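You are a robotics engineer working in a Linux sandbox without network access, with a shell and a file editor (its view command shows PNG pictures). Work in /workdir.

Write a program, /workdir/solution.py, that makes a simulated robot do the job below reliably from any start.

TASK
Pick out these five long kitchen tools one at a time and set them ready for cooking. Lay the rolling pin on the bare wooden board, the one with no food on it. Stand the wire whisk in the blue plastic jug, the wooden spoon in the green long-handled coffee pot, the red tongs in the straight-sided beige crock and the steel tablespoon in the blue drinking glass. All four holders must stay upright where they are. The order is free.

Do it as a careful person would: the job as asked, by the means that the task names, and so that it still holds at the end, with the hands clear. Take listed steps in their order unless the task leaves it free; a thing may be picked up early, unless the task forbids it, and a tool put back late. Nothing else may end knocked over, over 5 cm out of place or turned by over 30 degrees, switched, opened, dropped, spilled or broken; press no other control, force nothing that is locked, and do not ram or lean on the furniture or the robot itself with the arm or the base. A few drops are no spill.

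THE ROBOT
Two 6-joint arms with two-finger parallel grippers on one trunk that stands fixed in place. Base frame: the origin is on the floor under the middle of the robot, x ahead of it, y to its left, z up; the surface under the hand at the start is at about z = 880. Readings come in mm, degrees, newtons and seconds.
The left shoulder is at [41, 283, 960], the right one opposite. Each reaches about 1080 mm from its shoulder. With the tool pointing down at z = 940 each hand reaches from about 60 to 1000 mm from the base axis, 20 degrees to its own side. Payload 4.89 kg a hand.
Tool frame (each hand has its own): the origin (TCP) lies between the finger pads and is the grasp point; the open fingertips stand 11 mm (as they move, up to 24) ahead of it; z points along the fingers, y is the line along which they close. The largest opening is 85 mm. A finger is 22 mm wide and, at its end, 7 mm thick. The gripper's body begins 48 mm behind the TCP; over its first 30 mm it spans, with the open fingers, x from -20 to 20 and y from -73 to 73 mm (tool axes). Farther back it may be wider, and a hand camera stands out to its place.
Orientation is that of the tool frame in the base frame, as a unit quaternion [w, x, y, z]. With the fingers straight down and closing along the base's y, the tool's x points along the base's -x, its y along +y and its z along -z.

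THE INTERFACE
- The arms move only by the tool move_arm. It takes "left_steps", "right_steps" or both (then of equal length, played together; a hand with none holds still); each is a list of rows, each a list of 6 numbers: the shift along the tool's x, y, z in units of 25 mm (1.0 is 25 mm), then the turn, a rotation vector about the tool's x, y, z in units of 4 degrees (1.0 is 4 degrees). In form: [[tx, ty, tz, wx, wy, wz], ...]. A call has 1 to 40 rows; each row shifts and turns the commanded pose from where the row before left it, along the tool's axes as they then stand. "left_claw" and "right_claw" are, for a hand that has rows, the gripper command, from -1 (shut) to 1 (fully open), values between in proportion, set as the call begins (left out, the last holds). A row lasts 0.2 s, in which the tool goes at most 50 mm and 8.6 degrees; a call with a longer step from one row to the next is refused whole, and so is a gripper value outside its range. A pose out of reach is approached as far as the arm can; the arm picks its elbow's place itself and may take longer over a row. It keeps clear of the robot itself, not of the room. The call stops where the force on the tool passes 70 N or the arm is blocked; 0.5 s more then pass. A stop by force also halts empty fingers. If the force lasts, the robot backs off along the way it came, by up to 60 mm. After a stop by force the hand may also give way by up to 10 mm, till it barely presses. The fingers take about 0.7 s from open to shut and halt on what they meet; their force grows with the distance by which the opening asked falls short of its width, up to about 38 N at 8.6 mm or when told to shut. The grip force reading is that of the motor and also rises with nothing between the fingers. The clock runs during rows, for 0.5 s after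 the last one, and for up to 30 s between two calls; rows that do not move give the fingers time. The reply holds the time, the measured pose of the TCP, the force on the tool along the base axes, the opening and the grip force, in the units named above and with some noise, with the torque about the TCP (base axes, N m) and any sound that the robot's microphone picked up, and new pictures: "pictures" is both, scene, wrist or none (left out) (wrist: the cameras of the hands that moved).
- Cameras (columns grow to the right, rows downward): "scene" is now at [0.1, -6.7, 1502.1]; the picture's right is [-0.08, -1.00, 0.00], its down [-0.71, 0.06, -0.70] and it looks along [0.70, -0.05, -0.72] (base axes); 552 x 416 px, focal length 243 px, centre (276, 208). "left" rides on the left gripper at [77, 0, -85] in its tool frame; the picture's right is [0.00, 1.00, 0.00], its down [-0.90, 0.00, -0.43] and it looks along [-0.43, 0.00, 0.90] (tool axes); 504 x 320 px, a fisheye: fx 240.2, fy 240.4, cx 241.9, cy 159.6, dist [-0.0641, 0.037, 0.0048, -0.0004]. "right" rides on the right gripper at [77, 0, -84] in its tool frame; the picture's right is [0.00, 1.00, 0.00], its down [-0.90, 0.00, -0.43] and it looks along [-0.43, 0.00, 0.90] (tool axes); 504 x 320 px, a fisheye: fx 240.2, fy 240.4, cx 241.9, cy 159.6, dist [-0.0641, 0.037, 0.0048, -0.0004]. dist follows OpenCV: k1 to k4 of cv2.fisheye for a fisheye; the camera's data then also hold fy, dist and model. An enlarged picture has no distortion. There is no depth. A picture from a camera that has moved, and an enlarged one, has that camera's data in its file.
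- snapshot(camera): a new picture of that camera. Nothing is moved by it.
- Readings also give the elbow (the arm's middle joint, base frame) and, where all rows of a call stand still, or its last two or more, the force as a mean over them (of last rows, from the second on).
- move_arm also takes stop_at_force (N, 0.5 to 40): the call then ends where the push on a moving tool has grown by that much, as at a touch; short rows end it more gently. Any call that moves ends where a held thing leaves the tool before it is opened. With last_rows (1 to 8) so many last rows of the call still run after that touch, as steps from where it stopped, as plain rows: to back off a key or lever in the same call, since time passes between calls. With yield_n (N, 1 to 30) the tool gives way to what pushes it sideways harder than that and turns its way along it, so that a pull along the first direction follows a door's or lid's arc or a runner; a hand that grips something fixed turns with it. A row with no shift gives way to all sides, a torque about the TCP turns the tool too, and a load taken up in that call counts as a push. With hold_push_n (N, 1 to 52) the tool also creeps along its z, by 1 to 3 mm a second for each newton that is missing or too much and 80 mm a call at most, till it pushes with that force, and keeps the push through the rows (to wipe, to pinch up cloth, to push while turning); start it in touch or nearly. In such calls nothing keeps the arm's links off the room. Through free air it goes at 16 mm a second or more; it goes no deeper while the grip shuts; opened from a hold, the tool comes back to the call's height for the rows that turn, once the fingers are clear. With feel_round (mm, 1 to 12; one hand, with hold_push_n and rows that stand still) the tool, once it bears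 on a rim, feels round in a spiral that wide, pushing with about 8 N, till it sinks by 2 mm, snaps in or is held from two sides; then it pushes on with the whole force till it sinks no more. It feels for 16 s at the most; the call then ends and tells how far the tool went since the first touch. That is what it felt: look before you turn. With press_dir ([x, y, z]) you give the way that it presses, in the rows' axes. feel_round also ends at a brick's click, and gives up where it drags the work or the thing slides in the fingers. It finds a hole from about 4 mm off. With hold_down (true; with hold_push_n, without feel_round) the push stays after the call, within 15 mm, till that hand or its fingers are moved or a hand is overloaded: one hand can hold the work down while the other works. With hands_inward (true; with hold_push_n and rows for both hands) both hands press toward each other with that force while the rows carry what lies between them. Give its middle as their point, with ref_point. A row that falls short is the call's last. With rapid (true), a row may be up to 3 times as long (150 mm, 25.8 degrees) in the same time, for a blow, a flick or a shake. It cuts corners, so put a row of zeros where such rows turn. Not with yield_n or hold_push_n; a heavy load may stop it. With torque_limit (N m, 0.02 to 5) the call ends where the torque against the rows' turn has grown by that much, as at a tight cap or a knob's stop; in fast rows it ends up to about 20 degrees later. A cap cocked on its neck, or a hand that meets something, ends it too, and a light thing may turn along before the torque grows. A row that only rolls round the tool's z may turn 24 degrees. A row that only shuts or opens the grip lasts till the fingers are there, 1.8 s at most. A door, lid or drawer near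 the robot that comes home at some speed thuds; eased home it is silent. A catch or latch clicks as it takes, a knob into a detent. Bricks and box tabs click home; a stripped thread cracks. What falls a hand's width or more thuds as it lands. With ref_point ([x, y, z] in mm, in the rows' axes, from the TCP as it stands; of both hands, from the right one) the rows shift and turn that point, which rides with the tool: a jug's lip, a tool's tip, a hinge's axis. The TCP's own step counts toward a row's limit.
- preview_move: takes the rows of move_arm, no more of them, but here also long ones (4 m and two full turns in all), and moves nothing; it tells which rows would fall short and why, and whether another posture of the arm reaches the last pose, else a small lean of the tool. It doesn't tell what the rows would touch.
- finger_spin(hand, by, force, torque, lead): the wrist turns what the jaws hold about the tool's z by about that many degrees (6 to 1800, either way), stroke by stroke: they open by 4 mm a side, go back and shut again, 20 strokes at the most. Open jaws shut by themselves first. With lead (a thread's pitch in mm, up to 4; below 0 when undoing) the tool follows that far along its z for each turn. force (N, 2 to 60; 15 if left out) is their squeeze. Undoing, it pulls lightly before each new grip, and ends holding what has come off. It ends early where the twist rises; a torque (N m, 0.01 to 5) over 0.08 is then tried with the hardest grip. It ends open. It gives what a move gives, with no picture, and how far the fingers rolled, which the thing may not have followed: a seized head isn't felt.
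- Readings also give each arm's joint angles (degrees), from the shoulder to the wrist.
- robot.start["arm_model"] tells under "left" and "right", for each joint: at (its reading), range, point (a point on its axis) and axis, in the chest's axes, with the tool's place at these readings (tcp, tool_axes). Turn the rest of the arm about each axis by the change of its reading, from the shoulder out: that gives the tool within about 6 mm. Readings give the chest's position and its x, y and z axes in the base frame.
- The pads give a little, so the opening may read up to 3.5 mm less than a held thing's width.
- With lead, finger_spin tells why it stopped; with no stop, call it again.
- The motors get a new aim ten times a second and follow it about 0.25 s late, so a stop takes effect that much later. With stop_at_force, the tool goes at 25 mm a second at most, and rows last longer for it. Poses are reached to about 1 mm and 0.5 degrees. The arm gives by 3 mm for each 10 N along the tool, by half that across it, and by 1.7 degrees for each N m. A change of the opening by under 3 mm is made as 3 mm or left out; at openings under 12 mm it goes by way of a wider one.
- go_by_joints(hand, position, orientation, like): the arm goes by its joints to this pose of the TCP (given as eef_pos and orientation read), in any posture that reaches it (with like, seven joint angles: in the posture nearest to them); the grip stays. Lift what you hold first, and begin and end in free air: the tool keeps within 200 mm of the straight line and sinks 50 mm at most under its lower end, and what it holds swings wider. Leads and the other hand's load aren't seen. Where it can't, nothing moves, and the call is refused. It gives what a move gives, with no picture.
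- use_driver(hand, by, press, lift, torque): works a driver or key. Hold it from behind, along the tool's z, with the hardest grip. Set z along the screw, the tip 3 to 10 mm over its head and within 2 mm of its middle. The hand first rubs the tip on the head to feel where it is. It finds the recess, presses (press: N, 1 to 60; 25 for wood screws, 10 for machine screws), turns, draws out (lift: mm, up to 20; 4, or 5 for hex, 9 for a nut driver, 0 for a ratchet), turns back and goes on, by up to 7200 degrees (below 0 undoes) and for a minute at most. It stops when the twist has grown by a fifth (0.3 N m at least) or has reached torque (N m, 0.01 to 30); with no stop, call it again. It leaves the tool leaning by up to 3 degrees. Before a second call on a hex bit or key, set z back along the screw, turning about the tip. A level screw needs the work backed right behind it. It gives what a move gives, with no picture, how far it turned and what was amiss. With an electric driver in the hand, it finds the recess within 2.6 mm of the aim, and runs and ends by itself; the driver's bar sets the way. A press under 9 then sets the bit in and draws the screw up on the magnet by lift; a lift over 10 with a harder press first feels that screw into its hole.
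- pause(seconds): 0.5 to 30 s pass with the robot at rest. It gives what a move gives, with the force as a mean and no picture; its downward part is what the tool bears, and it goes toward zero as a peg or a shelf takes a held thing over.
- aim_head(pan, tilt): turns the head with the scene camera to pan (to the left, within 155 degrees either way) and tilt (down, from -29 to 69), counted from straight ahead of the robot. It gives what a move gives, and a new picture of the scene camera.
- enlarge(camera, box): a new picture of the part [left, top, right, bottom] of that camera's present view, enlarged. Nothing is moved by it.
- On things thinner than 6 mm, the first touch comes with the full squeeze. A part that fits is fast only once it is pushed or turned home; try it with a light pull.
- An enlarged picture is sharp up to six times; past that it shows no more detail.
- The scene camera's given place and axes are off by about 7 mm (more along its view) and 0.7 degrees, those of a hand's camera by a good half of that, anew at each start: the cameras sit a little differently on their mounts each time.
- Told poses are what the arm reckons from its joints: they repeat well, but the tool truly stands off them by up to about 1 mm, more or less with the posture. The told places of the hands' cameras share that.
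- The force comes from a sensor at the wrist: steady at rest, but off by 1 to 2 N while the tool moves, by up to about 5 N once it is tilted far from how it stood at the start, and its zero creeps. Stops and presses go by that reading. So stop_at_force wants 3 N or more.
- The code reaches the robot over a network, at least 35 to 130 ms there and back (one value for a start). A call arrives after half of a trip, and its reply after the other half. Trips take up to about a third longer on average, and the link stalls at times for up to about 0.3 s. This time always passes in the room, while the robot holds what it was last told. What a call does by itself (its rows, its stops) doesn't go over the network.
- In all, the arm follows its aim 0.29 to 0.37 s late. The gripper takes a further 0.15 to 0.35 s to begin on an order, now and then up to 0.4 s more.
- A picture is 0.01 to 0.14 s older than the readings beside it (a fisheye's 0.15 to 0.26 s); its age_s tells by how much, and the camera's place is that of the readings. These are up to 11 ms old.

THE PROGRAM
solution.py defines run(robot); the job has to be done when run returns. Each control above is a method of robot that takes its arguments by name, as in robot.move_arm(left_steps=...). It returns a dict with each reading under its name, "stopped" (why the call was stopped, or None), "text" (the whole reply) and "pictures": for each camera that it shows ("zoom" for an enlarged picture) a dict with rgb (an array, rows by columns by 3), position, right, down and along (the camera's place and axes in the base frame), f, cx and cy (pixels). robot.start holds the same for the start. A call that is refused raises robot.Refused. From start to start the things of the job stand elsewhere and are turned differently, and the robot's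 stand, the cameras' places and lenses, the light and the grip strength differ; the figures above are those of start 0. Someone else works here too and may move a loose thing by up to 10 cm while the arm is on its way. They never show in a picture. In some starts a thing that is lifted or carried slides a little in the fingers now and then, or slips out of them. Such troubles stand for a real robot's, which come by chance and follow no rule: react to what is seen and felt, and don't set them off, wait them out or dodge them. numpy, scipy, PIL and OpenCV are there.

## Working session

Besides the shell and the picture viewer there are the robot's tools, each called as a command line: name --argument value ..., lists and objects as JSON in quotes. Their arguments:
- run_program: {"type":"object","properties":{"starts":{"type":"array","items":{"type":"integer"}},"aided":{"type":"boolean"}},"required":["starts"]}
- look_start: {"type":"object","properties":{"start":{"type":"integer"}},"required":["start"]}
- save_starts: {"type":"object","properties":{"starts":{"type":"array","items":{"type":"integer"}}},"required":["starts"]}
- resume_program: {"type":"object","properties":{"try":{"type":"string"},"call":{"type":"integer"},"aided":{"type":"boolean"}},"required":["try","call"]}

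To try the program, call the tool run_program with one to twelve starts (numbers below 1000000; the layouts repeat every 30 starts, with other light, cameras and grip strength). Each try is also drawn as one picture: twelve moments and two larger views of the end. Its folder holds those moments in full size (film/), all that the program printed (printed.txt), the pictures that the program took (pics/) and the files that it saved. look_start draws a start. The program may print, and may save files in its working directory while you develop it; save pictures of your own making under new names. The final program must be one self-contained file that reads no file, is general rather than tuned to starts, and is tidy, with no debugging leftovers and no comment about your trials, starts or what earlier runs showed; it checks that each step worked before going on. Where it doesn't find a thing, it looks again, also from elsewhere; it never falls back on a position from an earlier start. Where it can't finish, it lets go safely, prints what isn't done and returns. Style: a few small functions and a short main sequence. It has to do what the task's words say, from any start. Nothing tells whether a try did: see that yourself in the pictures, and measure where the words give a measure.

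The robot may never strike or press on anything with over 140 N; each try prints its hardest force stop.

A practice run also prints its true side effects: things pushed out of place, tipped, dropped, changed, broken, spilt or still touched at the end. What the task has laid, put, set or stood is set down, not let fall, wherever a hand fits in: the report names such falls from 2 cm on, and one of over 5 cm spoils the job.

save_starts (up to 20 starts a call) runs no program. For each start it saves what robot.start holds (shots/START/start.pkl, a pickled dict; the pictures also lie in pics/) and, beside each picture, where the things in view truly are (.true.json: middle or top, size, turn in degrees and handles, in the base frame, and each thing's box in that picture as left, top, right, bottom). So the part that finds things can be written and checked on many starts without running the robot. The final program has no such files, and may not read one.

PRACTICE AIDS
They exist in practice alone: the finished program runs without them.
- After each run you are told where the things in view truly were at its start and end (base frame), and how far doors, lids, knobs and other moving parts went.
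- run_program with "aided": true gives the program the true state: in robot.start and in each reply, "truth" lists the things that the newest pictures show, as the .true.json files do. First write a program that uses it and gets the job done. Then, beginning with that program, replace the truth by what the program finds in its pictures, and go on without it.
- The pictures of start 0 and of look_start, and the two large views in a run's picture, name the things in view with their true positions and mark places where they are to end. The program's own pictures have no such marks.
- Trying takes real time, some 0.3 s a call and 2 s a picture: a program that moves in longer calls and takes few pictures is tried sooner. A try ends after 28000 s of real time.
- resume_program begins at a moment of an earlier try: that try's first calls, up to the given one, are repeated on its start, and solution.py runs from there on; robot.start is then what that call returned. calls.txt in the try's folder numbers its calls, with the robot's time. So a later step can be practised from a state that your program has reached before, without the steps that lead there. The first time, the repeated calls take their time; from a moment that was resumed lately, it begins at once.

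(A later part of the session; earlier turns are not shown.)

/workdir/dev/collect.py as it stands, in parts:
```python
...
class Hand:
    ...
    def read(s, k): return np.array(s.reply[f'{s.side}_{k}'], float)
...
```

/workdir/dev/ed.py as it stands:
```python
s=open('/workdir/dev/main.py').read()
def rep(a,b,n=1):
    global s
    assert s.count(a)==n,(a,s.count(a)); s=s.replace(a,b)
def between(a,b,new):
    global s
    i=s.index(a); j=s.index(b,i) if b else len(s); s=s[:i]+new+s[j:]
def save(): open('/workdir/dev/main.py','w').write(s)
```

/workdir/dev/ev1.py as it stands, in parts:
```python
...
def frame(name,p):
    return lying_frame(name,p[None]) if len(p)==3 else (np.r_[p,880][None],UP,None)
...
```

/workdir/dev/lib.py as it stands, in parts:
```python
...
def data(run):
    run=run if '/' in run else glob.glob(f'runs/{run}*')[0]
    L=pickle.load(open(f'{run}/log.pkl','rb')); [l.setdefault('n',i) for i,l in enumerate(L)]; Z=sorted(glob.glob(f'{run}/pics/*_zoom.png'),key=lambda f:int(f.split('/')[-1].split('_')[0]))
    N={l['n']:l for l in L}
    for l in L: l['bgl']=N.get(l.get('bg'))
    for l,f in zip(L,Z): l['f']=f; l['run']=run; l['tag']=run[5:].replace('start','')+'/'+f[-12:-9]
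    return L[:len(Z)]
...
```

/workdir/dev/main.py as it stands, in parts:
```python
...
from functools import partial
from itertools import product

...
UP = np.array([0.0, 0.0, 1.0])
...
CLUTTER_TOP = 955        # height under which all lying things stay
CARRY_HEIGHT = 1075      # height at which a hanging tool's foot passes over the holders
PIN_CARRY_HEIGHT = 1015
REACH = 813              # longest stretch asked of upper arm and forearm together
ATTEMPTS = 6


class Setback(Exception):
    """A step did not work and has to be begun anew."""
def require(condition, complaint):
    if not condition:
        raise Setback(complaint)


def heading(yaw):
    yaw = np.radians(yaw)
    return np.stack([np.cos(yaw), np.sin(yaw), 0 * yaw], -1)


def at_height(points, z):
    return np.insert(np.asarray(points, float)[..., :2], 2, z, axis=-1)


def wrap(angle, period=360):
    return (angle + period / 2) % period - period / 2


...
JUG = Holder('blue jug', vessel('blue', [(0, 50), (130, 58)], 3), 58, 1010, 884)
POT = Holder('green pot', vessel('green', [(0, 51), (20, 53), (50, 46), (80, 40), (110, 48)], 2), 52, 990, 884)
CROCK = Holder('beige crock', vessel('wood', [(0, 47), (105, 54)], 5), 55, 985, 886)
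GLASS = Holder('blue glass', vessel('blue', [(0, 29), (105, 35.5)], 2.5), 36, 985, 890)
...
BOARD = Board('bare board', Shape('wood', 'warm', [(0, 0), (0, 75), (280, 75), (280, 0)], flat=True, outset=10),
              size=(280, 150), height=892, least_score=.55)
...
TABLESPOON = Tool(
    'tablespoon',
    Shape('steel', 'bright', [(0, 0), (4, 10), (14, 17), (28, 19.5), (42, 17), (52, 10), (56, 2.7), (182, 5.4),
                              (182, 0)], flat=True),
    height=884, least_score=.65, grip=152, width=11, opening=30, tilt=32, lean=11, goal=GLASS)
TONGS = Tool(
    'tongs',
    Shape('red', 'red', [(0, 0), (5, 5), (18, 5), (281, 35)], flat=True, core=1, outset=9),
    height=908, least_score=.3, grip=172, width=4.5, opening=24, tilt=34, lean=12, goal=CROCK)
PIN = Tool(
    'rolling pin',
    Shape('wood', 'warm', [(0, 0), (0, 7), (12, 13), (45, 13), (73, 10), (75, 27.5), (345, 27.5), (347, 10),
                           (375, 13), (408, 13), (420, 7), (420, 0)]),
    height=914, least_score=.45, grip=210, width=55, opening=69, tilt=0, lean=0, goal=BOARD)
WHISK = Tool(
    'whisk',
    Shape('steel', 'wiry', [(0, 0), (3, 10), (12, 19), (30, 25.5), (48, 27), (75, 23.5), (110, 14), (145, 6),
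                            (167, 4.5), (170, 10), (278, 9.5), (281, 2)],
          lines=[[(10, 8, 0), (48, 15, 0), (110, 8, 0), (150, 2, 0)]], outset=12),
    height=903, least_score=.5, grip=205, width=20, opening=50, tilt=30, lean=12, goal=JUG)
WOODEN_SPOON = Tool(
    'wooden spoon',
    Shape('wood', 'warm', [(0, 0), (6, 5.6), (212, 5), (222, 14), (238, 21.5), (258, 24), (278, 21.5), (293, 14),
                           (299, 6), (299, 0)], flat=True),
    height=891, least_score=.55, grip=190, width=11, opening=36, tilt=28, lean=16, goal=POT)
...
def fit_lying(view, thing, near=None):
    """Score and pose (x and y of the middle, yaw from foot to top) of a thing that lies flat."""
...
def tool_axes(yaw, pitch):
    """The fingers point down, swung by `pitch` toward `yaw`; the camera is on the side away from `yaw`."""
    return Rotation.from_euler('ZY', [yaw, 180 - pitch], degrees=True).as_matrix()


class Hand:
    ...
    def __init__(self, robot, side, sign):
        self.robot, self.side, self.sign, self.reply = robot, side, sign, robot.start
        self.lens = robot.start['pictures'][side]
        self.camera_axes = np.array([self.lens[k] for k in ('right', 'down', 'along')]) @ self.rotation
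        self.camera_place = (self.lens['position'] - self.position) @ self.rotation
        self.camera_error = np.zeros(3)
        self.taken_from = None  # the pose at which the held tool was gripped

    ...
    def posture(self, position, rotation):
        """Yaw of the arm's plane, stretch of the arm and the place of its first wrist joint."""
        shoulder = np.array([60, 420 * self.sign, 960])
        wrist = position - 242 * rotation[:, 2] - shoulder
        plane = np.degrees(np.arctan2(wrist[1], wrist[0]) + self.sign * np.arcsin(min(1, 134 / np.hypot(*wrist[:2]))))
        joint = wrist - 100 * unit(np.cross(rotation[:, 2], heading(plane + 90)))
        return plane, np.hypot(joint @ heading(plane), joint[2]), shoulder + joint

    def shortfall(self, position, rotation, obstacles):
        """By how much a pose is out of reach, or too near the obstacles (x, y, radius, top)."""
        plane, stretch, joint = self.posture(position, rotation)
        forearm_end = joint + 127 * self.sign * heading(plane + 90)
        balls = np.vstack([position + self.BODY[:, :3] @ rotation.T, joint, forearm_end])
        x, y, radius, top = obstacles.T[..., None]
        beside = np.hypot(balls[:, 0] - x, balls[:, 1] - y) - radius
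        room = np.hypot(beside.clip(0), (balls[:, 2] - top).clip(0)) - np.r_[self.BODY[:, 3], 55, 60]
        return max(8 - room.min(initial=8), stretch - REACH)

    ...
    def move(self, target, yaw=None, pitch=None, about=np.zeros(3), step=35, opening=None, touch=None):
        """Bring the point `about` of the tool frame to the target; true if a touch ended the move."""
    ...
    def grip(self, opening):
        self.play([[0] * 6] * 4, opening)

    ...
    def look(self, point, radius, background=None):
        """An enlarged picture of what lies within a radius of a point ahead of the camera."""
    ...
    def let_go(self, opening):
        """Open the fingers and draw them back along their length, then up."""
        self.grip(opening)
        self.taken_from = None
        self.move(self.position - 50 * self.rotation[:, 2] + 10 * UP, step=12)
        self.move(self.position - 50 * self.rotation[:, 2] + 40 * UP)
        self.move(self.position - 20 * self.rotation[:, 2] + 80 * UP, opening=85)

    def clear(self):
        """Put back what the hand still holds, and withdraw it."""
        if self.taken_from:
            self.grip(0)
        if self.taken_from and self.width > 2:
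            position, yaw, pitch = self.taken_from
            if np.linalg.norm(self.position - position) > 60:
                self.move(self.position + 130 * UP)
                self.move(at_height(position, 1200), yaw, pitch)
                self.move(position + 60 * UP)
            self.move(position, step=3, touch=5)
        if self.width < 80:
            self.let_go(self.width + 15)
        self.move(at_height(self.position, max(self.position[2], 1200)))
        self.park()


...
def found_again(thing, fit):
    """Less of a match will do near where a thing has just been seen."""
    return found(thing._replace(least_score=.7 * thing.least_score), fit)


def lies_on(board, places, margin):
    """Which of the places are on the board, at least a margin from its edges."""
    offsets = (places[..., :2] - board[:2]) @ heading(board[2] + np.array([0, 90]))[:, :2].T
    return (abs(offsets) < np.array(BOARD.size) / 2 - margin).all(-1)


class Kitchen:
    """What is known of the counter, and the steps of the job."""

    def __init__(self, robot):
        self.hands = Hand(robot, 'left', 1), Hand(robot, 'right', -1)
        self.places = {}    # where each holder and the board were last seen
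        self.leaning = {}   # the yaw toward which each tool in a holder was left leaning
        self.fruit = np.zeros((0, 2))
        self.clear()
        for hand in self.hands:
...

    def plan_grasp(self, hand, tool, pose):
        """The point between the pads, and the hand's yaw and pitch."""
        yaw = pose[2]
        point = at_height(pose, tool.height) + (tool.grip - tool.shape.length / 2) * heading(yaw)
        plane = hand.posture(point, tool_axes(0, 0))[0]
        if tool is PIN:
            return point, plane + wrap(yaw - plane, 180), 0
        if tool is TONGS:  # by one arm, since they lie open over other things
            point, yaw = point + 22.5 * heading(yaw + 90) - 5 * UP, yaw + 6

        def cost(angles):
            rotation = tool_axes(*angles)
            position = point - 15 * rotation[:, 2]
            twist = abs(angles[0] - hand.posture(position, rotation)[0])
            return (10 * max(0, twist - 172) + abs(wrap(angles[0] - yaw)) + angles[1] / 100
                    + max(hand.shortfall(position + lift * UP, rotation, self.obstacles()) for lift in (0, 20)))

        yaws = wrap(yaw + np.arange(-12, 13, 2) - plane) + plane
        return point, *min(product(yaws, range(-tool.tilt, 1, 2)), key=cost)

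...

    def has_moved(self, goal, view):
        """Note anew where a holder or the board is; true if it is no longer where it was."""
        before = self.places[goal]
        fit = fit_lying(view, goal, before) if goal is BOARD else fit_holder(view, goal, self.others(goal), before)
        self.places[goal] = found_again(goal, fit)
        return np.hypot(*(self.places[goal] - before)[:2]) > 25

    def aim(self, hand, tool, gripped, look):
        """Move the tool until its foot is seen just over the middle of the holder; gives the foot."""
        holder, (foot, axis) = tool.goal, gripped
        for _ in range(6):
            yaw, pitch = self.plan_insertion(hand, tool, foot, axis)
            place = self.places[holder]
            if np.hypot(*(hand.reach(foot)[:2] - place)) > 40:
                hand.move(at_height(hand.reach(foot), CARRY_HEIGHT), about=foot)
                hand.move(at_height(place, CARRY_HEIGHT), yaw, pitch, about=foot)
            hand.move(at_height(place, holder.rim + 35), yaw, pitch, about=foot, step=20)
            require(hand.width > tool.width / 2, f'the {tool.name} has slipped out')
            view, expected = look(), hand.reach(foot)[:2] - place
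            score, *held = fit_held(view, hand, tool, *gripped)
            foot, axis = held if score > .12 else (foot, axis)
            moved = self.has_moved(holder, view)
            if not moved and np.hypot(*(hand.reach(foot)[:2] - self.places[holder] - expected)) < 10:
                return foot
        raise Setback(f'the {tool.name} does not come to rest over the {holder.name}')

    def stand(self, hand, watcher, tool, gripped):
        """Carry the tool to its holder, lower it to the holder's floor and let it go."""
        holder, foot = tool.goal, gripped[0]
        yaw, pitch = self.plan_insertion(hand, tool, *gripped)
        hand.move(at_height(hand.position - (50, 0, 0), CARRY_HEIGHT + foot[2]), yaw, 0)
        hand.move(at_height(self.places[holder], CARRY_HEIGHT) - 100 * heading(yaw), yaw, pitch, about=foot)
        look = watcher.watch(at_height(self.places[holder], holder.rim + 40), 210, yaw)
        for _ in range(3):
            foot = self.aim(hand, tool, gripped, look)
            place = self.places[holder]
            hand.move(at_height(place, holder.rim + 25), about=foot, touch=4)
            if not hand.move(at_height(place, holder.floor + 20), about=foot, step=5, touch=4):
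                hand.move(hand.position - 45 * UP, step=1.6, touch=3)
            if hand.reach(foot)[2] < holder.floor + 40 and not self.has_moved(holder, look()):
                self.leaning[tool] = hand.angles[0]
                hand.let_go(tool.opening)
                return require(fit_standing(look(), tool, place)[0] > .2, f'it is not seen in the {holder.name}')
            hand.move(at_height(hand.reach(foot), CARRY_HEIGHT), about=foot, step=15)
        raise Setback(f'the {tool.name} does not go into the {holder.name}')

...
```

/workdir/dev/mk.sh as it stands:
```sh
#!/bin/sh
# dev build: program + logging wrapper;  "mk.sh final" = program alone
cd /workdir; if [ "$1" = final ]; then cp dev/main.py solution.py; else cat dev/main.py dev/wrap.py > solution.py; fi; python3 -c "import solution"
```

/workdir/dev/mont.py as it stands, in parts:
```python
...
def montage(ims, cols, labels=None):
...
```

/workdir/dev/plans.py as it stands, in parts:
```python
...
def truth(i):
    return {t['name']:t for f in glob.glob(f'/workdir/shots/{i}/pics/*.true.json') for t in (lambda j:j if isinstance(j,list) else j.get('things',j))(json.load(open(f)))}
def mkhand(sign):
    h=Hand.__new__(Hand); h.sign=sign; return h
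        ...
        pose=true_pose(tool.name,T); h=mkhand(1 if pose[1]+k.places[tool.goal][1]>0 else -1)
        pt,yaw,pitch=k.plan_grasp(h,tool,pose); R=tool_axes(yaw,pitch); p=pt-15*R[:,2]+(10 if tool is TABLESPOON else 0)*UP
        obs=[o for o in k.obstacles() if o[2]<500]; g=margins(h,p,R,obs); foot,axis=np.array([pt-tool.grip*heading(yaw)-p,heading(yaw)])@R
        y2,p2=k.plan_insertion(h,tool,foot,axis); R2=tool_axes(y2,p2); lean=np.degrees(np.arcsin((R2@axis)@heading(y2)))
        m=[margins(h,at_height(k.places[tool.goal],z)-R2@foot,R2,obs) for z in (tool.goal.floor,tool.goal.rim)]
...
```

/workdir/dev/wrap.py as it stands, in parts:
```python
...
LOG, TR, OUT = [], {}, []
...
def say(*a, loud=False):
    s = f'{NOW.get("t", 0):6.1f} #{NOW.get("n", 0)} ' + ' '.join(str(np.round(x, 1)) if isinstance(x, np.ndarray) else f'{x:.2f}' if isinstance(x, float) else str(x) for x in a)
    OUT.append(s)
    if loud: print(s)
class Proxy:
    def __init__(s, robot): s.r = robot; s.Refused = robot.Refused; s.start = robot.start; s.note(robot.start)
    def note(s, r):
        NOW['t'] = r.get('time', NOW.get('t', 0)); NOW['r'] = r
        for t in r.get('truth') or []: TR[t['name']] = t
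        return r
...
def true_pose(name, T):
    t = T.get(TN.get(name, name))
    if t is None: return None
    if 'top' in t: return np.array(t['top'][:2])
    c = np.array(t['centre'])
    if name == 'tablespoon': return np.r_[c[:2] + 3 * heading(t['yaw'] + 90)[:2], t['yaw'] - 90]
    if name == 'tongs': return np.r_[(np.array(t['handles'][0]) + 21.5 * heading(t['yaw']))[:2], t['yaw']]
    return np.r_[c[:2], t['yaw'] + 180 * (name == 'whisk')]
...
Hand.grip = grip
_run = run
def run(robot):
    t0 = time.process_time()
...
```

View /workdir/view/a.png

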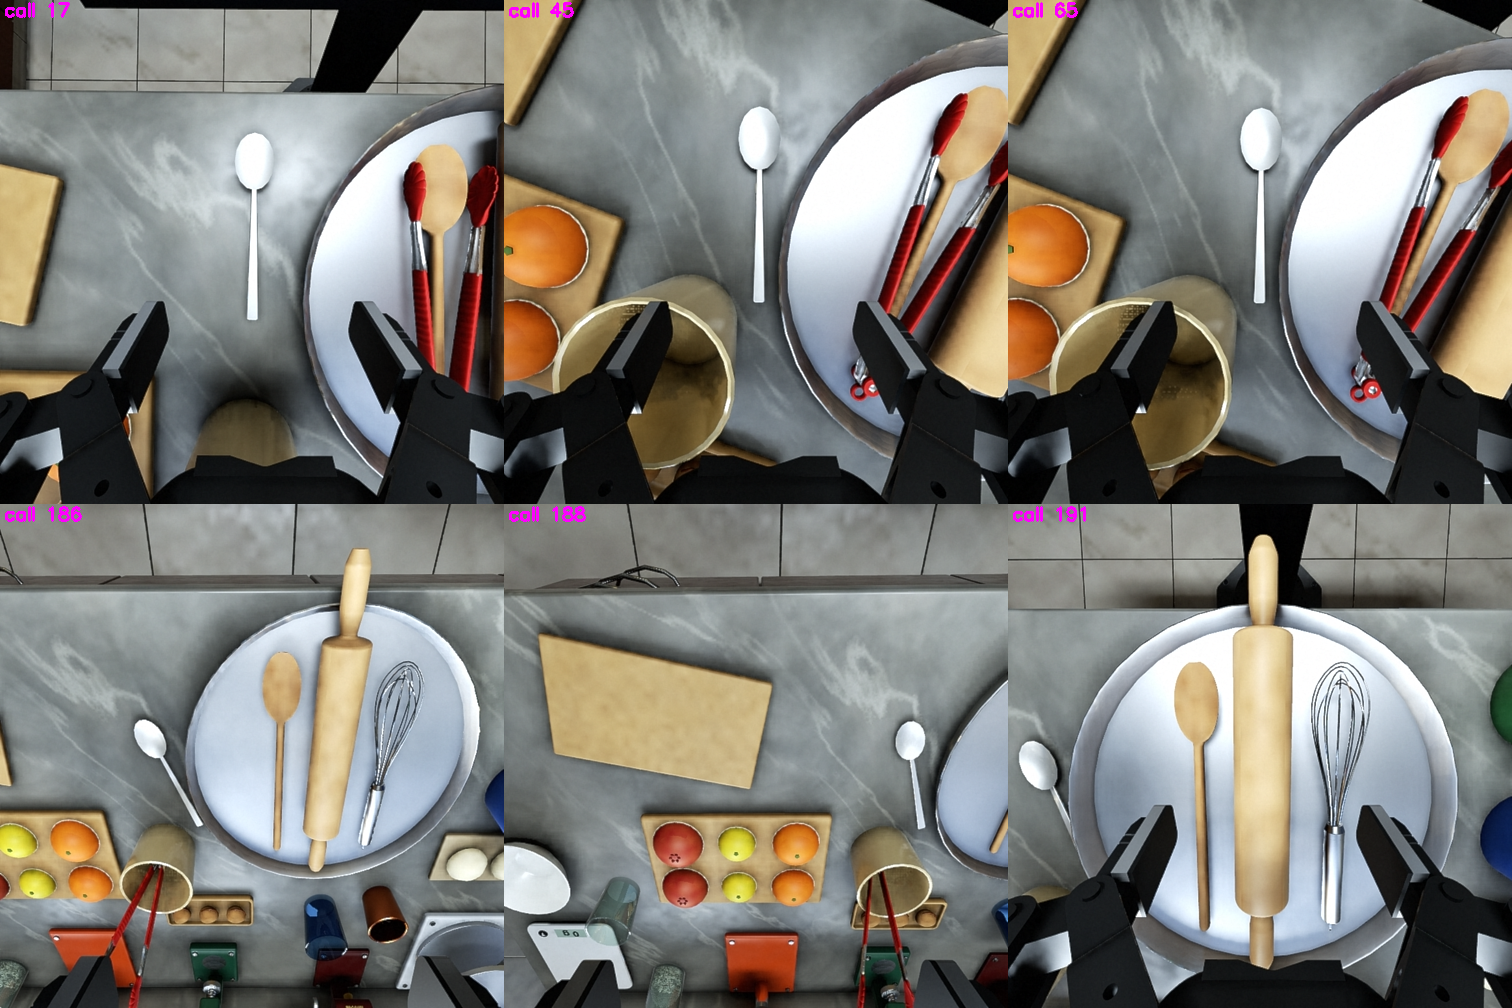

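```bash
cd /workdir; export OMP_NUM_THREADS=1; cat > /tmp/e5.py <<'EOF'
exec(open('/workdir/dev/ed.py').read())
rep('''ATTEMPTS = 6
''','''MARGIN = 8               # room to leave between the arm and other things
ATTEMPTS = 6
''')
rep("return max(8 - room.min(initial=8), stretch - REACH)","return max(MARGIN - room.min(initial=MARGIN), stretch - REACH)")
rep('''class Kitchen:
''','''class Grasp(namedtuple('Grasp', 'point yaw pitch shortfall')):
    """The point to be gripped, the hand's angles, and by how much the arm lacks room or reach for that."""

    def hold(self, tool, position):
        """The foot and the axis of the tool in the frame of a hand that grips it from this position."""
        axis = heading(self.yaw)
        return np.array([self.point - tool.grip * axis - position, axis]) @ tool_axes(self.yaw, self.pitch)


class Kitchen:
''')
between('    def plan_grasp','    def has_moved','''    def plan_grasp(self, hand, tool, pose, upright=False):
        """The grasp with the hand tilted as far toward the tool's top as there is room."""
        yaw, obstacles = pose[2], self.obstacles()
        point = at_height(pose, tool.height) + (tool.grip - tool.shape.length / 2) * heading(yaw)
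        plane = hand.posture(point, tool_axes(0, 0))[0]
        if tool is PIN:
            return Grasp(point, point - 5 * UP, plane + wrap(yaw - plane, 180), 0, 0)
        if tool is TONGS:  # by one arm, since they lie open over other things
            point, yaw = point + 22.5 * heading(yaw + 90) - 5 * UP, yaw + 6

        def option(hand_yaw, pitch):
            rotation = tool_axes(hand_yaw, pitch)
            position = point - 15 * rotation[:, 2]
            overtwist = abs(hand_yaw - hand.posture(position, rotation)[0]) - 172
            shortfalls = [hand.shortfall(position + lift * UP, rotation, obstacles) for lift in (0, 20)]
            return Grasp(point, position, hand_yaw, pitch, max(10 * overtwist, *shortfalls))

        yaws = wrap(yaw + np.arange(-12, 13, 2) - plane) + plane
        options = starmap(option, product(yaws, [0] if upright else range(-tool.tilt, 1, 2)))
        return min(options, key=lambda grasp: grasp.shortfall + abs(wrap(grasp.yaw - yaw)) + grasp.pitch / 100)

    def plan_insertion(self, hand, tool, foot, axis):
        """Yaw, pitch and shortfall of a hand that stands the tool in its holder, leaning away from the robot."""
        holder, place = tool.goal, self.places[tool.goal]
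        plane = hand.posture(at_height(place, holder.floor), tool_axes(0, 0))[0]
        upright = 90 - np.degrees(np.arctan2(-axis[2], -axis[0]))
        obstacles = np.vstack([self.obstacles(), (*place, 1000, CLUTTER_TOP)])

        def shortfall(turn, lean):
            rotation = tool_axes(plane + turn, upright - lean)
            return max(hand.shortfall(at_height(place, z) - rotation @ foot, rotation, obstacles)
                       for z in (holder.floor, holder.rim + 12))

        turn, lean = min(product(range(-60, 61, 5), range(tool.lean, -13, -2)),
                         key=lambda option: shortfall(*option) + abs(option[0]) / 60 - option[1] / 6)
        return plane + turn, upright - lean, shortfall(turn, lean)

    def lack_of_room(self, hand, tool, pose):
        """By how much the arm lacks room to take a tool that lies so and to stand it in its holder."""
        grasp = self.plan_grasp(hand, tool, pose)
        return max(grasp.shortfall, self.plan_insertion(hand, tool, *grasp.hold(tool))[2])

    def hover(self, hand, tool, pose):
        """Hold the hand over the tool until two looks agree on where it lies; gives that pose."""
        grasp = self.plan_grasp(hand, tool, pose)
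        hand.move(grasp.point + 300 * UP, grasp.yaw, grasp.pitch, step=45)
        for _ in range(6):
            hand.move(grasp.point + 140 * UP, grasp.yaw, grasp.pitch or -20)
            view = hand.look(at_height(pose, tool.height), 300)
            before, pose = pose, found_again(tool, fit_lying(view, tool, pose))
            along, across = abs(offsets_from(before, pose))
            if along < 20 and across < 7 and abs(wrap(pose[2] - before[2], 180)) < 4:
                return pose
            grasp = self.plan_grasp(hand, tool, pose)
        raise Setback(f'the {tool.name} does not lie still')

    def seize(self, hand, tool, grasp):
        """Lower the fingers round the tool until they touch what it lies on, and shut them."""
        require(grasp.shortfall < MARGIN, 'there is no room for the hand')
        go = partial(hand.move, yaw=grasp.yaw, pitch=grasp.pitch)
        go(grasp.position + 55 * UP, opening=tool.opening)
        if tool is PIN:
            go(grasp.position, step=5, touch=5)
        else:
            require(not go(grasp.position + 24 * UP, step=5, touch=4), 'something is in the way')
            if go(grasp.position - 14 * UP, step=2, touch=4):
                go(hand.position + 1.5 * UP)
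        require(hand.position[2] < grasp.position[2] + 18, f'the fingers do not get down to the {tool.name}')
        hand.grip(0)

    def draw_out(self, hand, tool, pose):
        """Take a hemmed-in tool nearer its foot and draw it that way until it has room; gives its new pose."""
        way = -heading(pose[2])
        distance = 20 + min(range(20, 121, 20), key=lambda shift: self.lack_of_room(hand, tool, pose + shift * way))
        self.seize(hand, tool, self.plan_grasp(hand, tool, pose + 80 * way, upright=True))
        hand.move(hand.position + 6 * UP)
        hand.move(hand.position + distance * way, step=5, touch=4)
        hand.move(hand.position - 8 * UP, step=2, touch=3)
        hand.let_go(tool.opening)
        return pose + distance * way

    def pick(self, hand, tool, pose):
        """Grip and lift the tool; gives its foot and its axis in the tool frame."""
        pose = self.hover(hand, tool, pose)
        if tool is not PIN and self.lack_of_room(hand, tool, pose) >= MARGIN:
            pose = self.hover(hand, tool, self.draw_out(hand, tool, pose))
        grasp = self.plan_grasp(hand, tool, pose)
        self.seize(hand, tool, grasp)
        require(abs(hand.width - tool.width) < 2.5 + tool.width / 8, f'the fingers missed the {tool.name}')
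        hand.taken_from = grasp = grasp._replace(position=hand.position)
        hand.move(hand.position + 35 * UP + 7 * heading(grasp.yaw + 90) * (tool is TONGS), step=8)
        hand.move(at_height(hand.position, PIN_CARRY_HEIGHT if tool is PIN else CARRY_HEIGHT + 20))
        return grasp.hold(tool)

''')
between("class Grasp(","class Kitchen:",'''class Grasp(namedtuple('Grasp', 'point position yaw pitch shortfall')):
    """The point to be gripped, the hand's pose for it, and by how much the arm lacks room or reach there."""

    def hold(self, tool):
        """The foot and the axis of the gripped tool, in the tool frame."""
        axis = heading(self.yaw)
        return np.array([self.point - tool.grip * axis - self.position, axis]) @ tool_axes(self.yaw, self.pitch)


''')
rep("from itertools import product","from itertools import product, starmap")
rep("yaw, pitch = self.plan_insertion(hand, tool, foot, axis)","yaw, pitch, _ = self.plan_insertion(hand, tool, foot, axis)")
rep("yaw, pitch = self.plan_insertion(hand, tool, *gripped)","yaw, pitch, _ = self.plan_insertion(hand, tool, *gripped)")
rep("position, yaw, pitch = self.taken_from","_, position, yaw, pitch, _ = self.taken_from")
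rep("# the pose at which the held tool was gripped","# the grasp with which the held tool was taken")
between("def lies_on","class Grasp(",'''def offsets_from(pose, places):
    """How far places are from the middle of a lying thing, along it and across it."""
    return (places[..., :2] - pose[:2]) @ heading(pose[2] + np.array([0, 90]))[:, :2].T


def lies_on(board, places, margin):
    """Which of the places are on the board, at least a margin from its edges."""
    return (abs(offsets_from(board, places)) < np.array(BOARD.size) / 2 - margin).all(-1)


''')
save()
EOF
python3 /tmp/e5.py; awk 'length>120{print FILENAME": "FNR": "length}' dev/main.py
python3 - <<'EOF'
s=open('/workdir/dev/plans.py').read()
s=s.replace("pt,yaw,pitch=k.plan_grasp(h,tool,pose)","pt,_,yaw,pitch,gs=k.plan_grasp(h,tool,pose)").replace("y2,p2=k.plan_insertion","y2,p2,_=k.plan_insertion")
open('/workdir/dev/plans.py','w').write(s)
s=open('/workdir/dev/wrap.py').read()
s=s.replace("s.start = robot.start; s.note(robot.start)","""s.start = robot.start; s.note(robot.start); s.fill()
    def fill(s):
        if not all(k in (s.start.get('pictures') or {}) for k in ('left', 'right')):
            a, b = s.r.snapshot(camera='left'), s.r.snapshot(camera='right'); s.start = {**s.start, **b, 'pictures': {**a['pictures'], **b['pictures']}}""")
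s=s.replace("_run = run\n","""_lack = Kitchen.draw_out
def draw_out(self, hand, tool, pose):
    say('DRAW OUT', tool.name, pose, float(self.lack_of_room(hand, tool, pose)), loud=True); r = _lack(self, hand, tool, pose); say('drawn to', r, loud=True); return r
Kitchen.draw_out = draw_out
_seize = Kitchen.seize
def seize(self, hand, tool, grasp):
    say('seize', tool.name, grasp.position, float(grasp.yaw), grasp.pitch, float(grasp.shortfall)); _seize(self, hand, tool, grasp)
Kitchen.seize = seize
_run = run
""")
open('/workdir/dev/wrap.py','w').write(s)
EOF
python3 dev/plans.py "tablespoon,tongs,whisk,wooden spoon" all > /tmp/after2.txt 2>&1; diff /tmp/after.txt /tmp/after2.txt && echo same
cat > /tmp/c.py <<'EOF'
import sys; sys.path.insert(0,'/workdir/dev')
from plans import *
for tool in (TABLESPOON,TONGS,WHISK,WOODEN_SPOON):
    out=[]
    for i in range(30):
        T=truth(i); k=Kitchen.__new__(Kitchen); k.leaning={}
        k.places={H:true_pose(H.name,T) for H in (JUG,POT,CROCK,GLASS) if true_pose(H.name,T) is not None}
        for t in (TABLESPOON,TONGS,WHISK):
            if t is tool: break
            k.leaning[t]=15
        if tool.goal not in k.places: continue
        pose=true_pose(tool.name,T); h=mkhand(1 if pose[1]+k.places[tool.goal][1]>0 else -1)
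        t=time.time(); l=k.lack_of_room(h,tool,pose)
        if l>0: out.append((i,round(float(l),1)))
        if tool is TABLESPOON and i==26:
            p=np.array([624,-253,21.]); print([round(float(k.lack_of_room(h,tool,p-d*heading(21)))) for d in range(0,141,20)],k.plan_grasp(h,tool,p-80*heading(21),True))
    print(tool.name,out,round(time.time()-t,2))
EOF
python3 /tmp/c.py; sh dev/mk.sh
```

```text
same
[30, 18, 2, 0, 0, 0, 0, 0] Grasp(point=array([ 606.2619719 , -259.80899104,  884.        ]), position=array([ 606.2619719 , -259.80899104,  899.        ]), yaw=np.float64(21.000000000000007), pitch=0, shortfall=np.float64(0.0))
tablespoon [(16, 0.1)] 0.09
tongs [] 0.09
whisk [] 0.07
wooden spoon [] 0.08
```

resume_program --try "020_start11006" --call 34 --aided true

```text
start 11006: the program ran to its end; ended at 815 s after 368 calls; force stops 0; side effects: none; picture: runs/021_start11006/film.png
truly, at the start (base frame, mm): rolling pin middle [565.0, -30.0, 915.0], turned 180.0 degrees; bread board middle [529.0, -618.0, 886.0], turned 78.0 degrees; tablespoon middle [534.0, -275.0, 883.0], turned 90.0 degrees; tumbler top [894.0, -7.0, 890.0], turned -159.0 degrees; tongs middle [604.0, -116.0, 905.0], turned 177.0 degrees; laban crock top [750.0, -280.0, 886.0], turned 90.0 degrees; whisk middle [600.0, 45.0, 911.0], turned 180.0 degrees; jug top [640.0, 270.0, 884.0], turned 90.0 degrees; wooden spoon middle [600.0, -99.0, 892.0], turned -179.0 degrees; rakweh top [490.0, 270.0, 884.0], turned 90.0 degrees; coffee pot middle [490.0, 339.0, 955.0], turned 90.0 degrees; measuring jug middle [640.0, 295.0, 945.0], turned 90.0 degrees; yoghurt crock middle [750.0, -280.0, 933.0], turned 90.0 degrees; orange half middle [723.0, -425.0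, 915.0], turned 90.0 degrees; lemon half middle [723.0, -520.0, 911.0], turned 90.0 degrees; orange half middle [817.0, -425.0, 915.0], turned 90.0 degrees
truly, at the end (base frame, mm): rolling pin middle [530.0, -614.0, 920.0], turned 79.0 degrees; bread board middle [529.0, -618.0, 886.0], turned 78.0 degrees; tablespoon middle [921.0, -4.0, 977.0], turned 107.0 degrees; tumbler top [894.0, -7.0, 890.0], turned -159.0 degrees; tongs middle [783.0, -291.0, 1031.0], turned -33.0 degrees; laban crock top [750.0, -281.0, 886.0], turned 91.0 degrees; whisk middle [674.0, 271.0, 1007.0], turned -178.0 degrees; jug top [640.0, 270.0, 884.0], turned 90.0 degrees; wooden spoon middle [536.0, 268.0, 1006.0], turned 0.0 degrees; rakweh top [490.0, 270.0, 884.0], turned 90.0 degrees
truly, parts that move: coffee mill crank turns from 0 (shut) to 360 (open) degrees: 0 at the start, 0 to 0 on the way, 0 at the end; nutcracker crank turns from 0 (shut) to 1080 (open) degrees: 0 at the start, 0 to 0 on the way, 0 at the end; nutcracker ram slides from 0 (shut) to 31 (open) mm: 0 at the start, 0 to 0 on the way, 0 at the end; dough press lever turns from 0 (shut) to 85 (open) degrees: -0 at the start, -0 to -0 on the way, -0 at the end; citrus press ram slides from 0 (shut) to 75 (open) mm: -0 at the start, -0 to -0 on the way, -0 at the end; top table linen drawer slides from 0 (shut) to 580 (open) mm: 0 at the start, 0 to 0 on the way, 0 at the end
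  90.0 #17 DRAW OUT tablespoon [ 617.3 -254.3   20.9] 26.53
 116.8 #29 drawn to [ 561.3 -275.7   20.9]
tablespoon: something is in the way
tablespoon: the fingers do not get down to the tablespoon
rolling pin: the fingers do not get down to the rolling pin
rolling pin: the fingers do not get down to the rolling pin
rolling pin: the fingers do not get down to the rolling pin
rolling pin: the fingers do not get down to the rolling pin
rolling pin: the fingers do not get down to the rolling pin
All five tools are in their places.
```

```bash
cd /workdir; grep -v "survey" runs/021_start11006/dev.txt | cut -c1-150 | head -80; grep "survey.*rolling" runs/021_start11006/dev.txt | cut -c1-100 | head -8
```

```text
  90.0 #17 hover right 17 fit_lying tablespoon 0.82 [-3.7  1.2 -0.1]
  90.0 #17 DRAW OUT tablespoon [ 617.3 -254.3   20.9] 26.53
  90.0 #17 seize tablespoon [ 599.6 -261.1  899. ] 20.94 0 0.00
  98.8 #20 stop stopped in row 13 (right hand): the force on the tool changed by as much as was asked; the commanded pose now 
 102.1 #22 grip right 0 7.20 [ 599.8 -261.2  904.9] [21.   0.1]
 109.1 #25 stop stopped in row 6 (right hand): the force on the tool changed by as much as was asked; the commanded pose now l
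 111.1 #26 grip right 30 30.00 [ 543.8 -282.6  905.2] [21.  -0.2]
 116.8 #29 drawn to [ 561.3 -275.7   20.9]
 121.0 #32 hover right 32 fit_lying tablespoon 0.81 [-3.5  0.9  0.2]
 121.0 #32 seize tablespoon [ 623.2 -250.6  898.1] 21.21 -20 0.00
 125.3 #34 stop stopped in row 8 (right hand): the force on the tool changed by as much as was asked; the commanded pose now l
 130.2 #37 grip right 45.00 44.80 [ 623.4 -251.4  926.8] [ 21.5 -20.2]
 161.8 #53 hover right 53 fit_lying tablespoon 0.81 [-3.8  0.6  0.1]
 161.8 #53 seize tablespoon [ 623.6 -251.   897.9] 21.05 -22 0.00
 168.3 #56 stop stopped in row 6 (right hand): the force on the tool changed by as much as was asked; the commanded pose now l
 174.8 #60 grip right 45.00 44.10 [ 624.  -251.8  917.5] [ 21.3 -22.1]
 206.1 #76 hover right 76 fit_lying tablespoon 0.82 [-3.8  1.   0.2]
 206.1 #76 seize tablespoon [ 622.9 -250.7  898.1] 21.19 -20 0.00
 213.5 #79 stop stopped in row 11 (right hand): the force on the tool changed by as much as was asked; the commanded pose now 
 217.1 #81 grip right 0 10.60 [ 623.1 -251.   907.1] [ 21.1 -19.7]
 232.7 #87 grip left 85 85.10 [ 599.4  220.6 1299.6] [-37.1  39. ]
 237.8 #92 held 92 tablespoon 0.62 foot change [-2.8  0.  -6.5] true mark (along, off, side) [93.3  0.3 -0.9]
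 237.8 #92 aim left 92 fit_holder blue glass 0.59 [ 5.1 -3.6]
 249.6 #95 stop stopped in row 18 (right hand): the force on the tool changed by as much as was asked; the commanded pose now 
 249.6 #96 stand left 96 fit_holder blue glass 0.49 [ 4.7 -4. ]
 251.8 #97 grip right 30 29.60 [ 910.4   -7.3 1039.7] [17.7 58.9]
 257.5 #101 stand left 101 fit_standing tablespoon 0.64 [ 20.4 -10.8 -17.4  29.9  36. ]
 292.4 #116 hover right 116 fit_lying tongs 0.57 [ 8.3  0.2 -0.3]
 292.4 #116 seize tongs [ 564.1 -116.7  915.4] 182.75 -34 0.00
 300.9 #119 stop stopped in row 16 (right hand): the force on the tool changed by as much as was asked; the commanded pose now 
 304.4 #121 grip right 0 4.20 [ 564.5 -116.8  915.8] [182.8 -34. ]
 324.9 #127 grip left 85 85.10 [ 528.3   30.2 1299.7] [-54.2  39.1]
 330.0 #132 held 132 tongs 0.44 foot change [ 5.7  0.  -9.4] true mark (along, off, side) [107.3  -1.2 -17.3]
 330.0 #132 aim left 132 fit_holder beige crock 0.51 [ 2.8 -3.7]
 332.0 #134 held 134 tongs 0.39 foot change [  5.8   0.  -12.2] true mark (along, off, side) [106.2  -0.2 -16.7]
 332.0 #134 aim left 134 fit_holder beige crock 0.51 [ 2.8 -3.7]
 341.8 #137 stop stopped in row 9 (right hand): the force on the tool changed by as much as was asked; the commanded pose now l
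 341.8 #138 stand left 138 fit_holder beige crock 0.39 [ 4.  -3.8]
 344.0 #139 grip right 24 23.90 [ 776.5 -284.9 1072.1] [ 0.3 47.9]
 349.7 #143 stand left 143 fit_standing tongs 0.60 [ 12.1 -18.7 -14.6  19.5  76.3]
 379.4 #158 hover right 158 fit_lying rolling pin 0.76 [-1.5 -1.5  0.2]
 379.4 #158 seize rolling pin [564.4  -1.4 909. ] 3.18 0 0.00
 383.9 #160 stop stopped in row 8 (right hand): the force on the tool changed by as much as was asked; the commanded pose now l
 388.6 #163 grip right 84.20 84.40 [564.6  -1.7 936.4] [ 3.2 -0.1]
 420.6 #179 hover right 179 fit_lying rolling pin 0.76 [-1.8 -0.8  0.3]
 420.6 #179 seize rolling pin [564.8  -1.1 909. ] 3.30 0 0.00
 425.1 #181 stop stopped in row 8 (right hand): the force on the tool changed by as much as was asked; the commanded pose now l
 430.0 #184 grip right 84.20 84.40 [565.   -1.4 936. ] [3.6 0. ]
 461.6 #200 hover right 200 fit_lying rolling pin 0.76 [-2.2 -0.8  0.2]
 461.6 #200 seize rolling pin [565.1  -1.1 909. ] 3.25 0 0.00
 466.4 #202 stop stopped in row 10 (right hand): the force on the tool changed by as much as was asked; the commanded pose now 
 471.3 #205 grip right 84.20 84.40 [565.   -1.8 930.9] [3.6 0.1]
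 502.7 #221 hover right 221 fit_lying rolling pin 0.75 [-2.9 -0.4  0.2]
 502.7 #221 seize rolling pin [565.9  -1.4 909. ] 3.21 0 0.00
 507.6 #223 stop stopped in row 10 (right hand): the force on the tool changed by as much as was asked; the commanded pose now 
 512.5 #226 grip right 84.20 84.00 [566.2  -1.2 929.7] [3.2 0.1]
 544.4 #242 hover right 242 fit_lying rolling pin 0.76 [ 3.7 -0.8  0.3]
 544.4 #242 seize rolling pin [559.2  -1.4 909. ] 3.26 0 0.00
 549.0 #244 stop stopped in row 9 (right hand): the force on the tool changed by as much as was asked; the commanded pose now l
 553.9 #247 grip right 84.20 84.00 [559.7  -1.1 930.6] [2.9 0.1]
 585.1 #263 hover right 263 fit_lying rolling pin 0.76 [-1.4 -0.4  0.2]
 585.1 #263 seize rolling pin [564.4  -1.5 909. ] 3.18 0 0.00
 592.9 #266 grip right 0 54.70 [564.5  -1.2 909. ] [ 3.2 -0.1]
 611.2 #272 grip left 85 85.10 [ 501.9  -30.7 1301.7] [-86.9  43.1]
 613.5 #275 lay left 275 fit_lying bare board 0.67 [-6.1 -1.4 -0.3]
 621.7 #277 stop stopped in row 29 (right hand): the force on the tool changed by as much as was asked; the commanded pose now 
 623.6 #278 grip right 69 69.50 [ 530.5 -615.5  913.4] [-101.4   -0.2]
 629.3 #282 lay left 282 fit_lying rolling pin 0.57 [-34.5  -4.4   0. ]
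 661.9 #297 hover left 297 fit_lying whisk 0.69 [-3.8  0.8  0.6]
 661.9 #297 seize whisk [666.2  58.8 916. ] -3.40 -30 0.00
 670.9 #300 stop stopped in row 19 (left hand): the force on the tool changed by as much as was asked; the commanded pose now l
 674.7 #302 grip left 0 20.10 [666.8  59.2 910.6] [ -3.2 -29.9]
 689.9 #308 grip right 85 85.10 [ 500.6  -35.8 1299.6] [64.9 38.3]
 694.9 #313 held 313 whisk 0.42 foot change [ 4.9  0.  -3.4] true mark (along, off, side) [ 2.279e+02 -5.900e+00  1.000e-01]
 694.9 #313 aim right 313 fit_holder blue jug 0.79 [-1.9  1.5]
 707.6 #316 stop stopped in row 18 (left hand): the force on the tool changed by as much as was asked; the commanded pose now l
 707.6 #317 stand right 317 fit_holder blue jug 0.74 [-1.9  1.8]
 710.1 #318 grip left 50 50.50 [ 680.6  269.8 1091.4] [-1.9 48.1]
 715.8 #322 stand right 322 fit_standing whisk 0.62 [-19.5  13.8  27.5 -18.3  70.1]
 747.9 #337 hover left 337 fit_lying wooden spoon 0.90 [ 2.5  1.  -0.3]
 370.4 #155 survey left 149 fit_lying rolling pin 0.81 [-7.5  2.2  0.5]
 370.4 #155 survey left 151 fit_lying rolling pin 0.28 [-235.4 -428.7  -88.5]
 370.4 #155 survey right 153 fit_lying rolling pin 0.84 [-3.9 -3.8  0.1]
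 411.7 #176 survey left 170 fit_lying rolling pin 0.83 [-7.3  2.7  0.5]
 411.7 #176 survey left 172 fit_lying rolling pin 0.26 [-237.5 -419.8  -88.3]
 411.7 #176 survey right 174 fit_lying rolling pin 0.85 [-4.  -3.   0.2]
 451.9 #197 survey left 191 fit_lying rolling pin 0.79 [-7.4  3.5  0.8]
 451.9 #197 survey left 193 fit_lying rolling pin 0.29 [-234.3 -429.3  -89.2]
```

```bash
cd /workdir; export OMP_NUM_THREADS=1; sed -n '32,40p;64,72p;190,198p' runs/021_start11006/calls.txt | tr '\n' ';'; cat > /tmp/c.py <<'EOF'
import sys; sys.path.insert(0,'/workdir/dev')
from lib import *
L=data('021_start11006')
ls=[l for l in L if l['kind']=='hover' and l['n'] in (32,116,158,200,242,263)]
ims=[]
for l in ls:
    im=cv2.imread(l['f']); cv2.putText(im,f"#{l['n']} {l['name']}",(4,16),0,.6,(255,0,255),2); ims.append(im)
    print(l['n'],{k:(np.round(l['all'][k]['centre']).tolist(),round(l['all'][k]['yaw'])) for k in ('rolling pin','whisk') if k in l['all']})
for l in L:
    if 116<=l['n']<=158 and 'rolling pin' in l['all']: print(l['n'],l['kind'],np.round(l['all']['rolling pin']['centre']))
cv2.imwrite('view/a.png',montage(ims,3))
EOF
python3 /tmp/c.py
```

```text
32 58.3 s move_arm;33 59.6 s move_arm;34 62.0 s move_arm;35 62.1 s snapshot;36 62.3 s snapshot;37 63.6 s move_arm;38 65.0 s move_arm;39 66.4 s move_arm;40 67.7 s move_arm;64 115.0 s move_arm;65 116.8 s move_arm;66 118.8 s move_arm;67 121.0 s move_arm;68 121.1 s enlarge;69 123.0 s move_arm;70 125.3 s move_arm;71 126.6 s move_arm;72 128.0 s move_arm;190 370.4 s move_arm;191 370.5 s enlarge;192 377.3 s move_arm;193 379.4 s move_arm;194 379.6 s enlarge;195 381.7 s move_arm;196 383.9 s move_arm;197 385.3 s move_arm;198 386.7 s move_arm;32 {'rolling pin': ([565.0, -30.0, 915.0], 180), 'whisk': ([600.0, 45.0, 911.0], 180)}
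116 {'rolling pin': ([563.0, -3.0, 915.0], -177), 'whisk': ([598.0, 53.0, 911.0], 180)}
158 {'rolling pin': ([563.0, -3.0, 915.0], -177), 'whisk': ([598.0, 53.0, 911.0], 180)}
200 {'rolling pin': ([563.0, -2.0, 915.0], -177), 'whisk': ([598.0, 55.0, 911.0], 179)}
242 {'rolling pin': ([563.0, -2.0, 915.0], -177), 'whisk': ([598.0, 58.0, 911.0], 178)}
263 {'rolling pin': ([563.0, -2.0, 915.0], -177), 'whisk': ([598.0, 59.0, 911.0], 177)}
116 hover [563.  -3. 915.]
128 watch [563.  -3. 915.]
132 aim [563.  -3. 915.]
134 aim [563.  -3. 915.]
138 stand [563.  -3. 915.]
143 stand [563.  -3. 915.]
149 survey [563.  -3. 915.]
151 survey [563.  -3. 915.]
153 survey [563.  -3. 915.]
155 survey [563.  -3. 915.]
158 hover [563.  -3. 915.]
```

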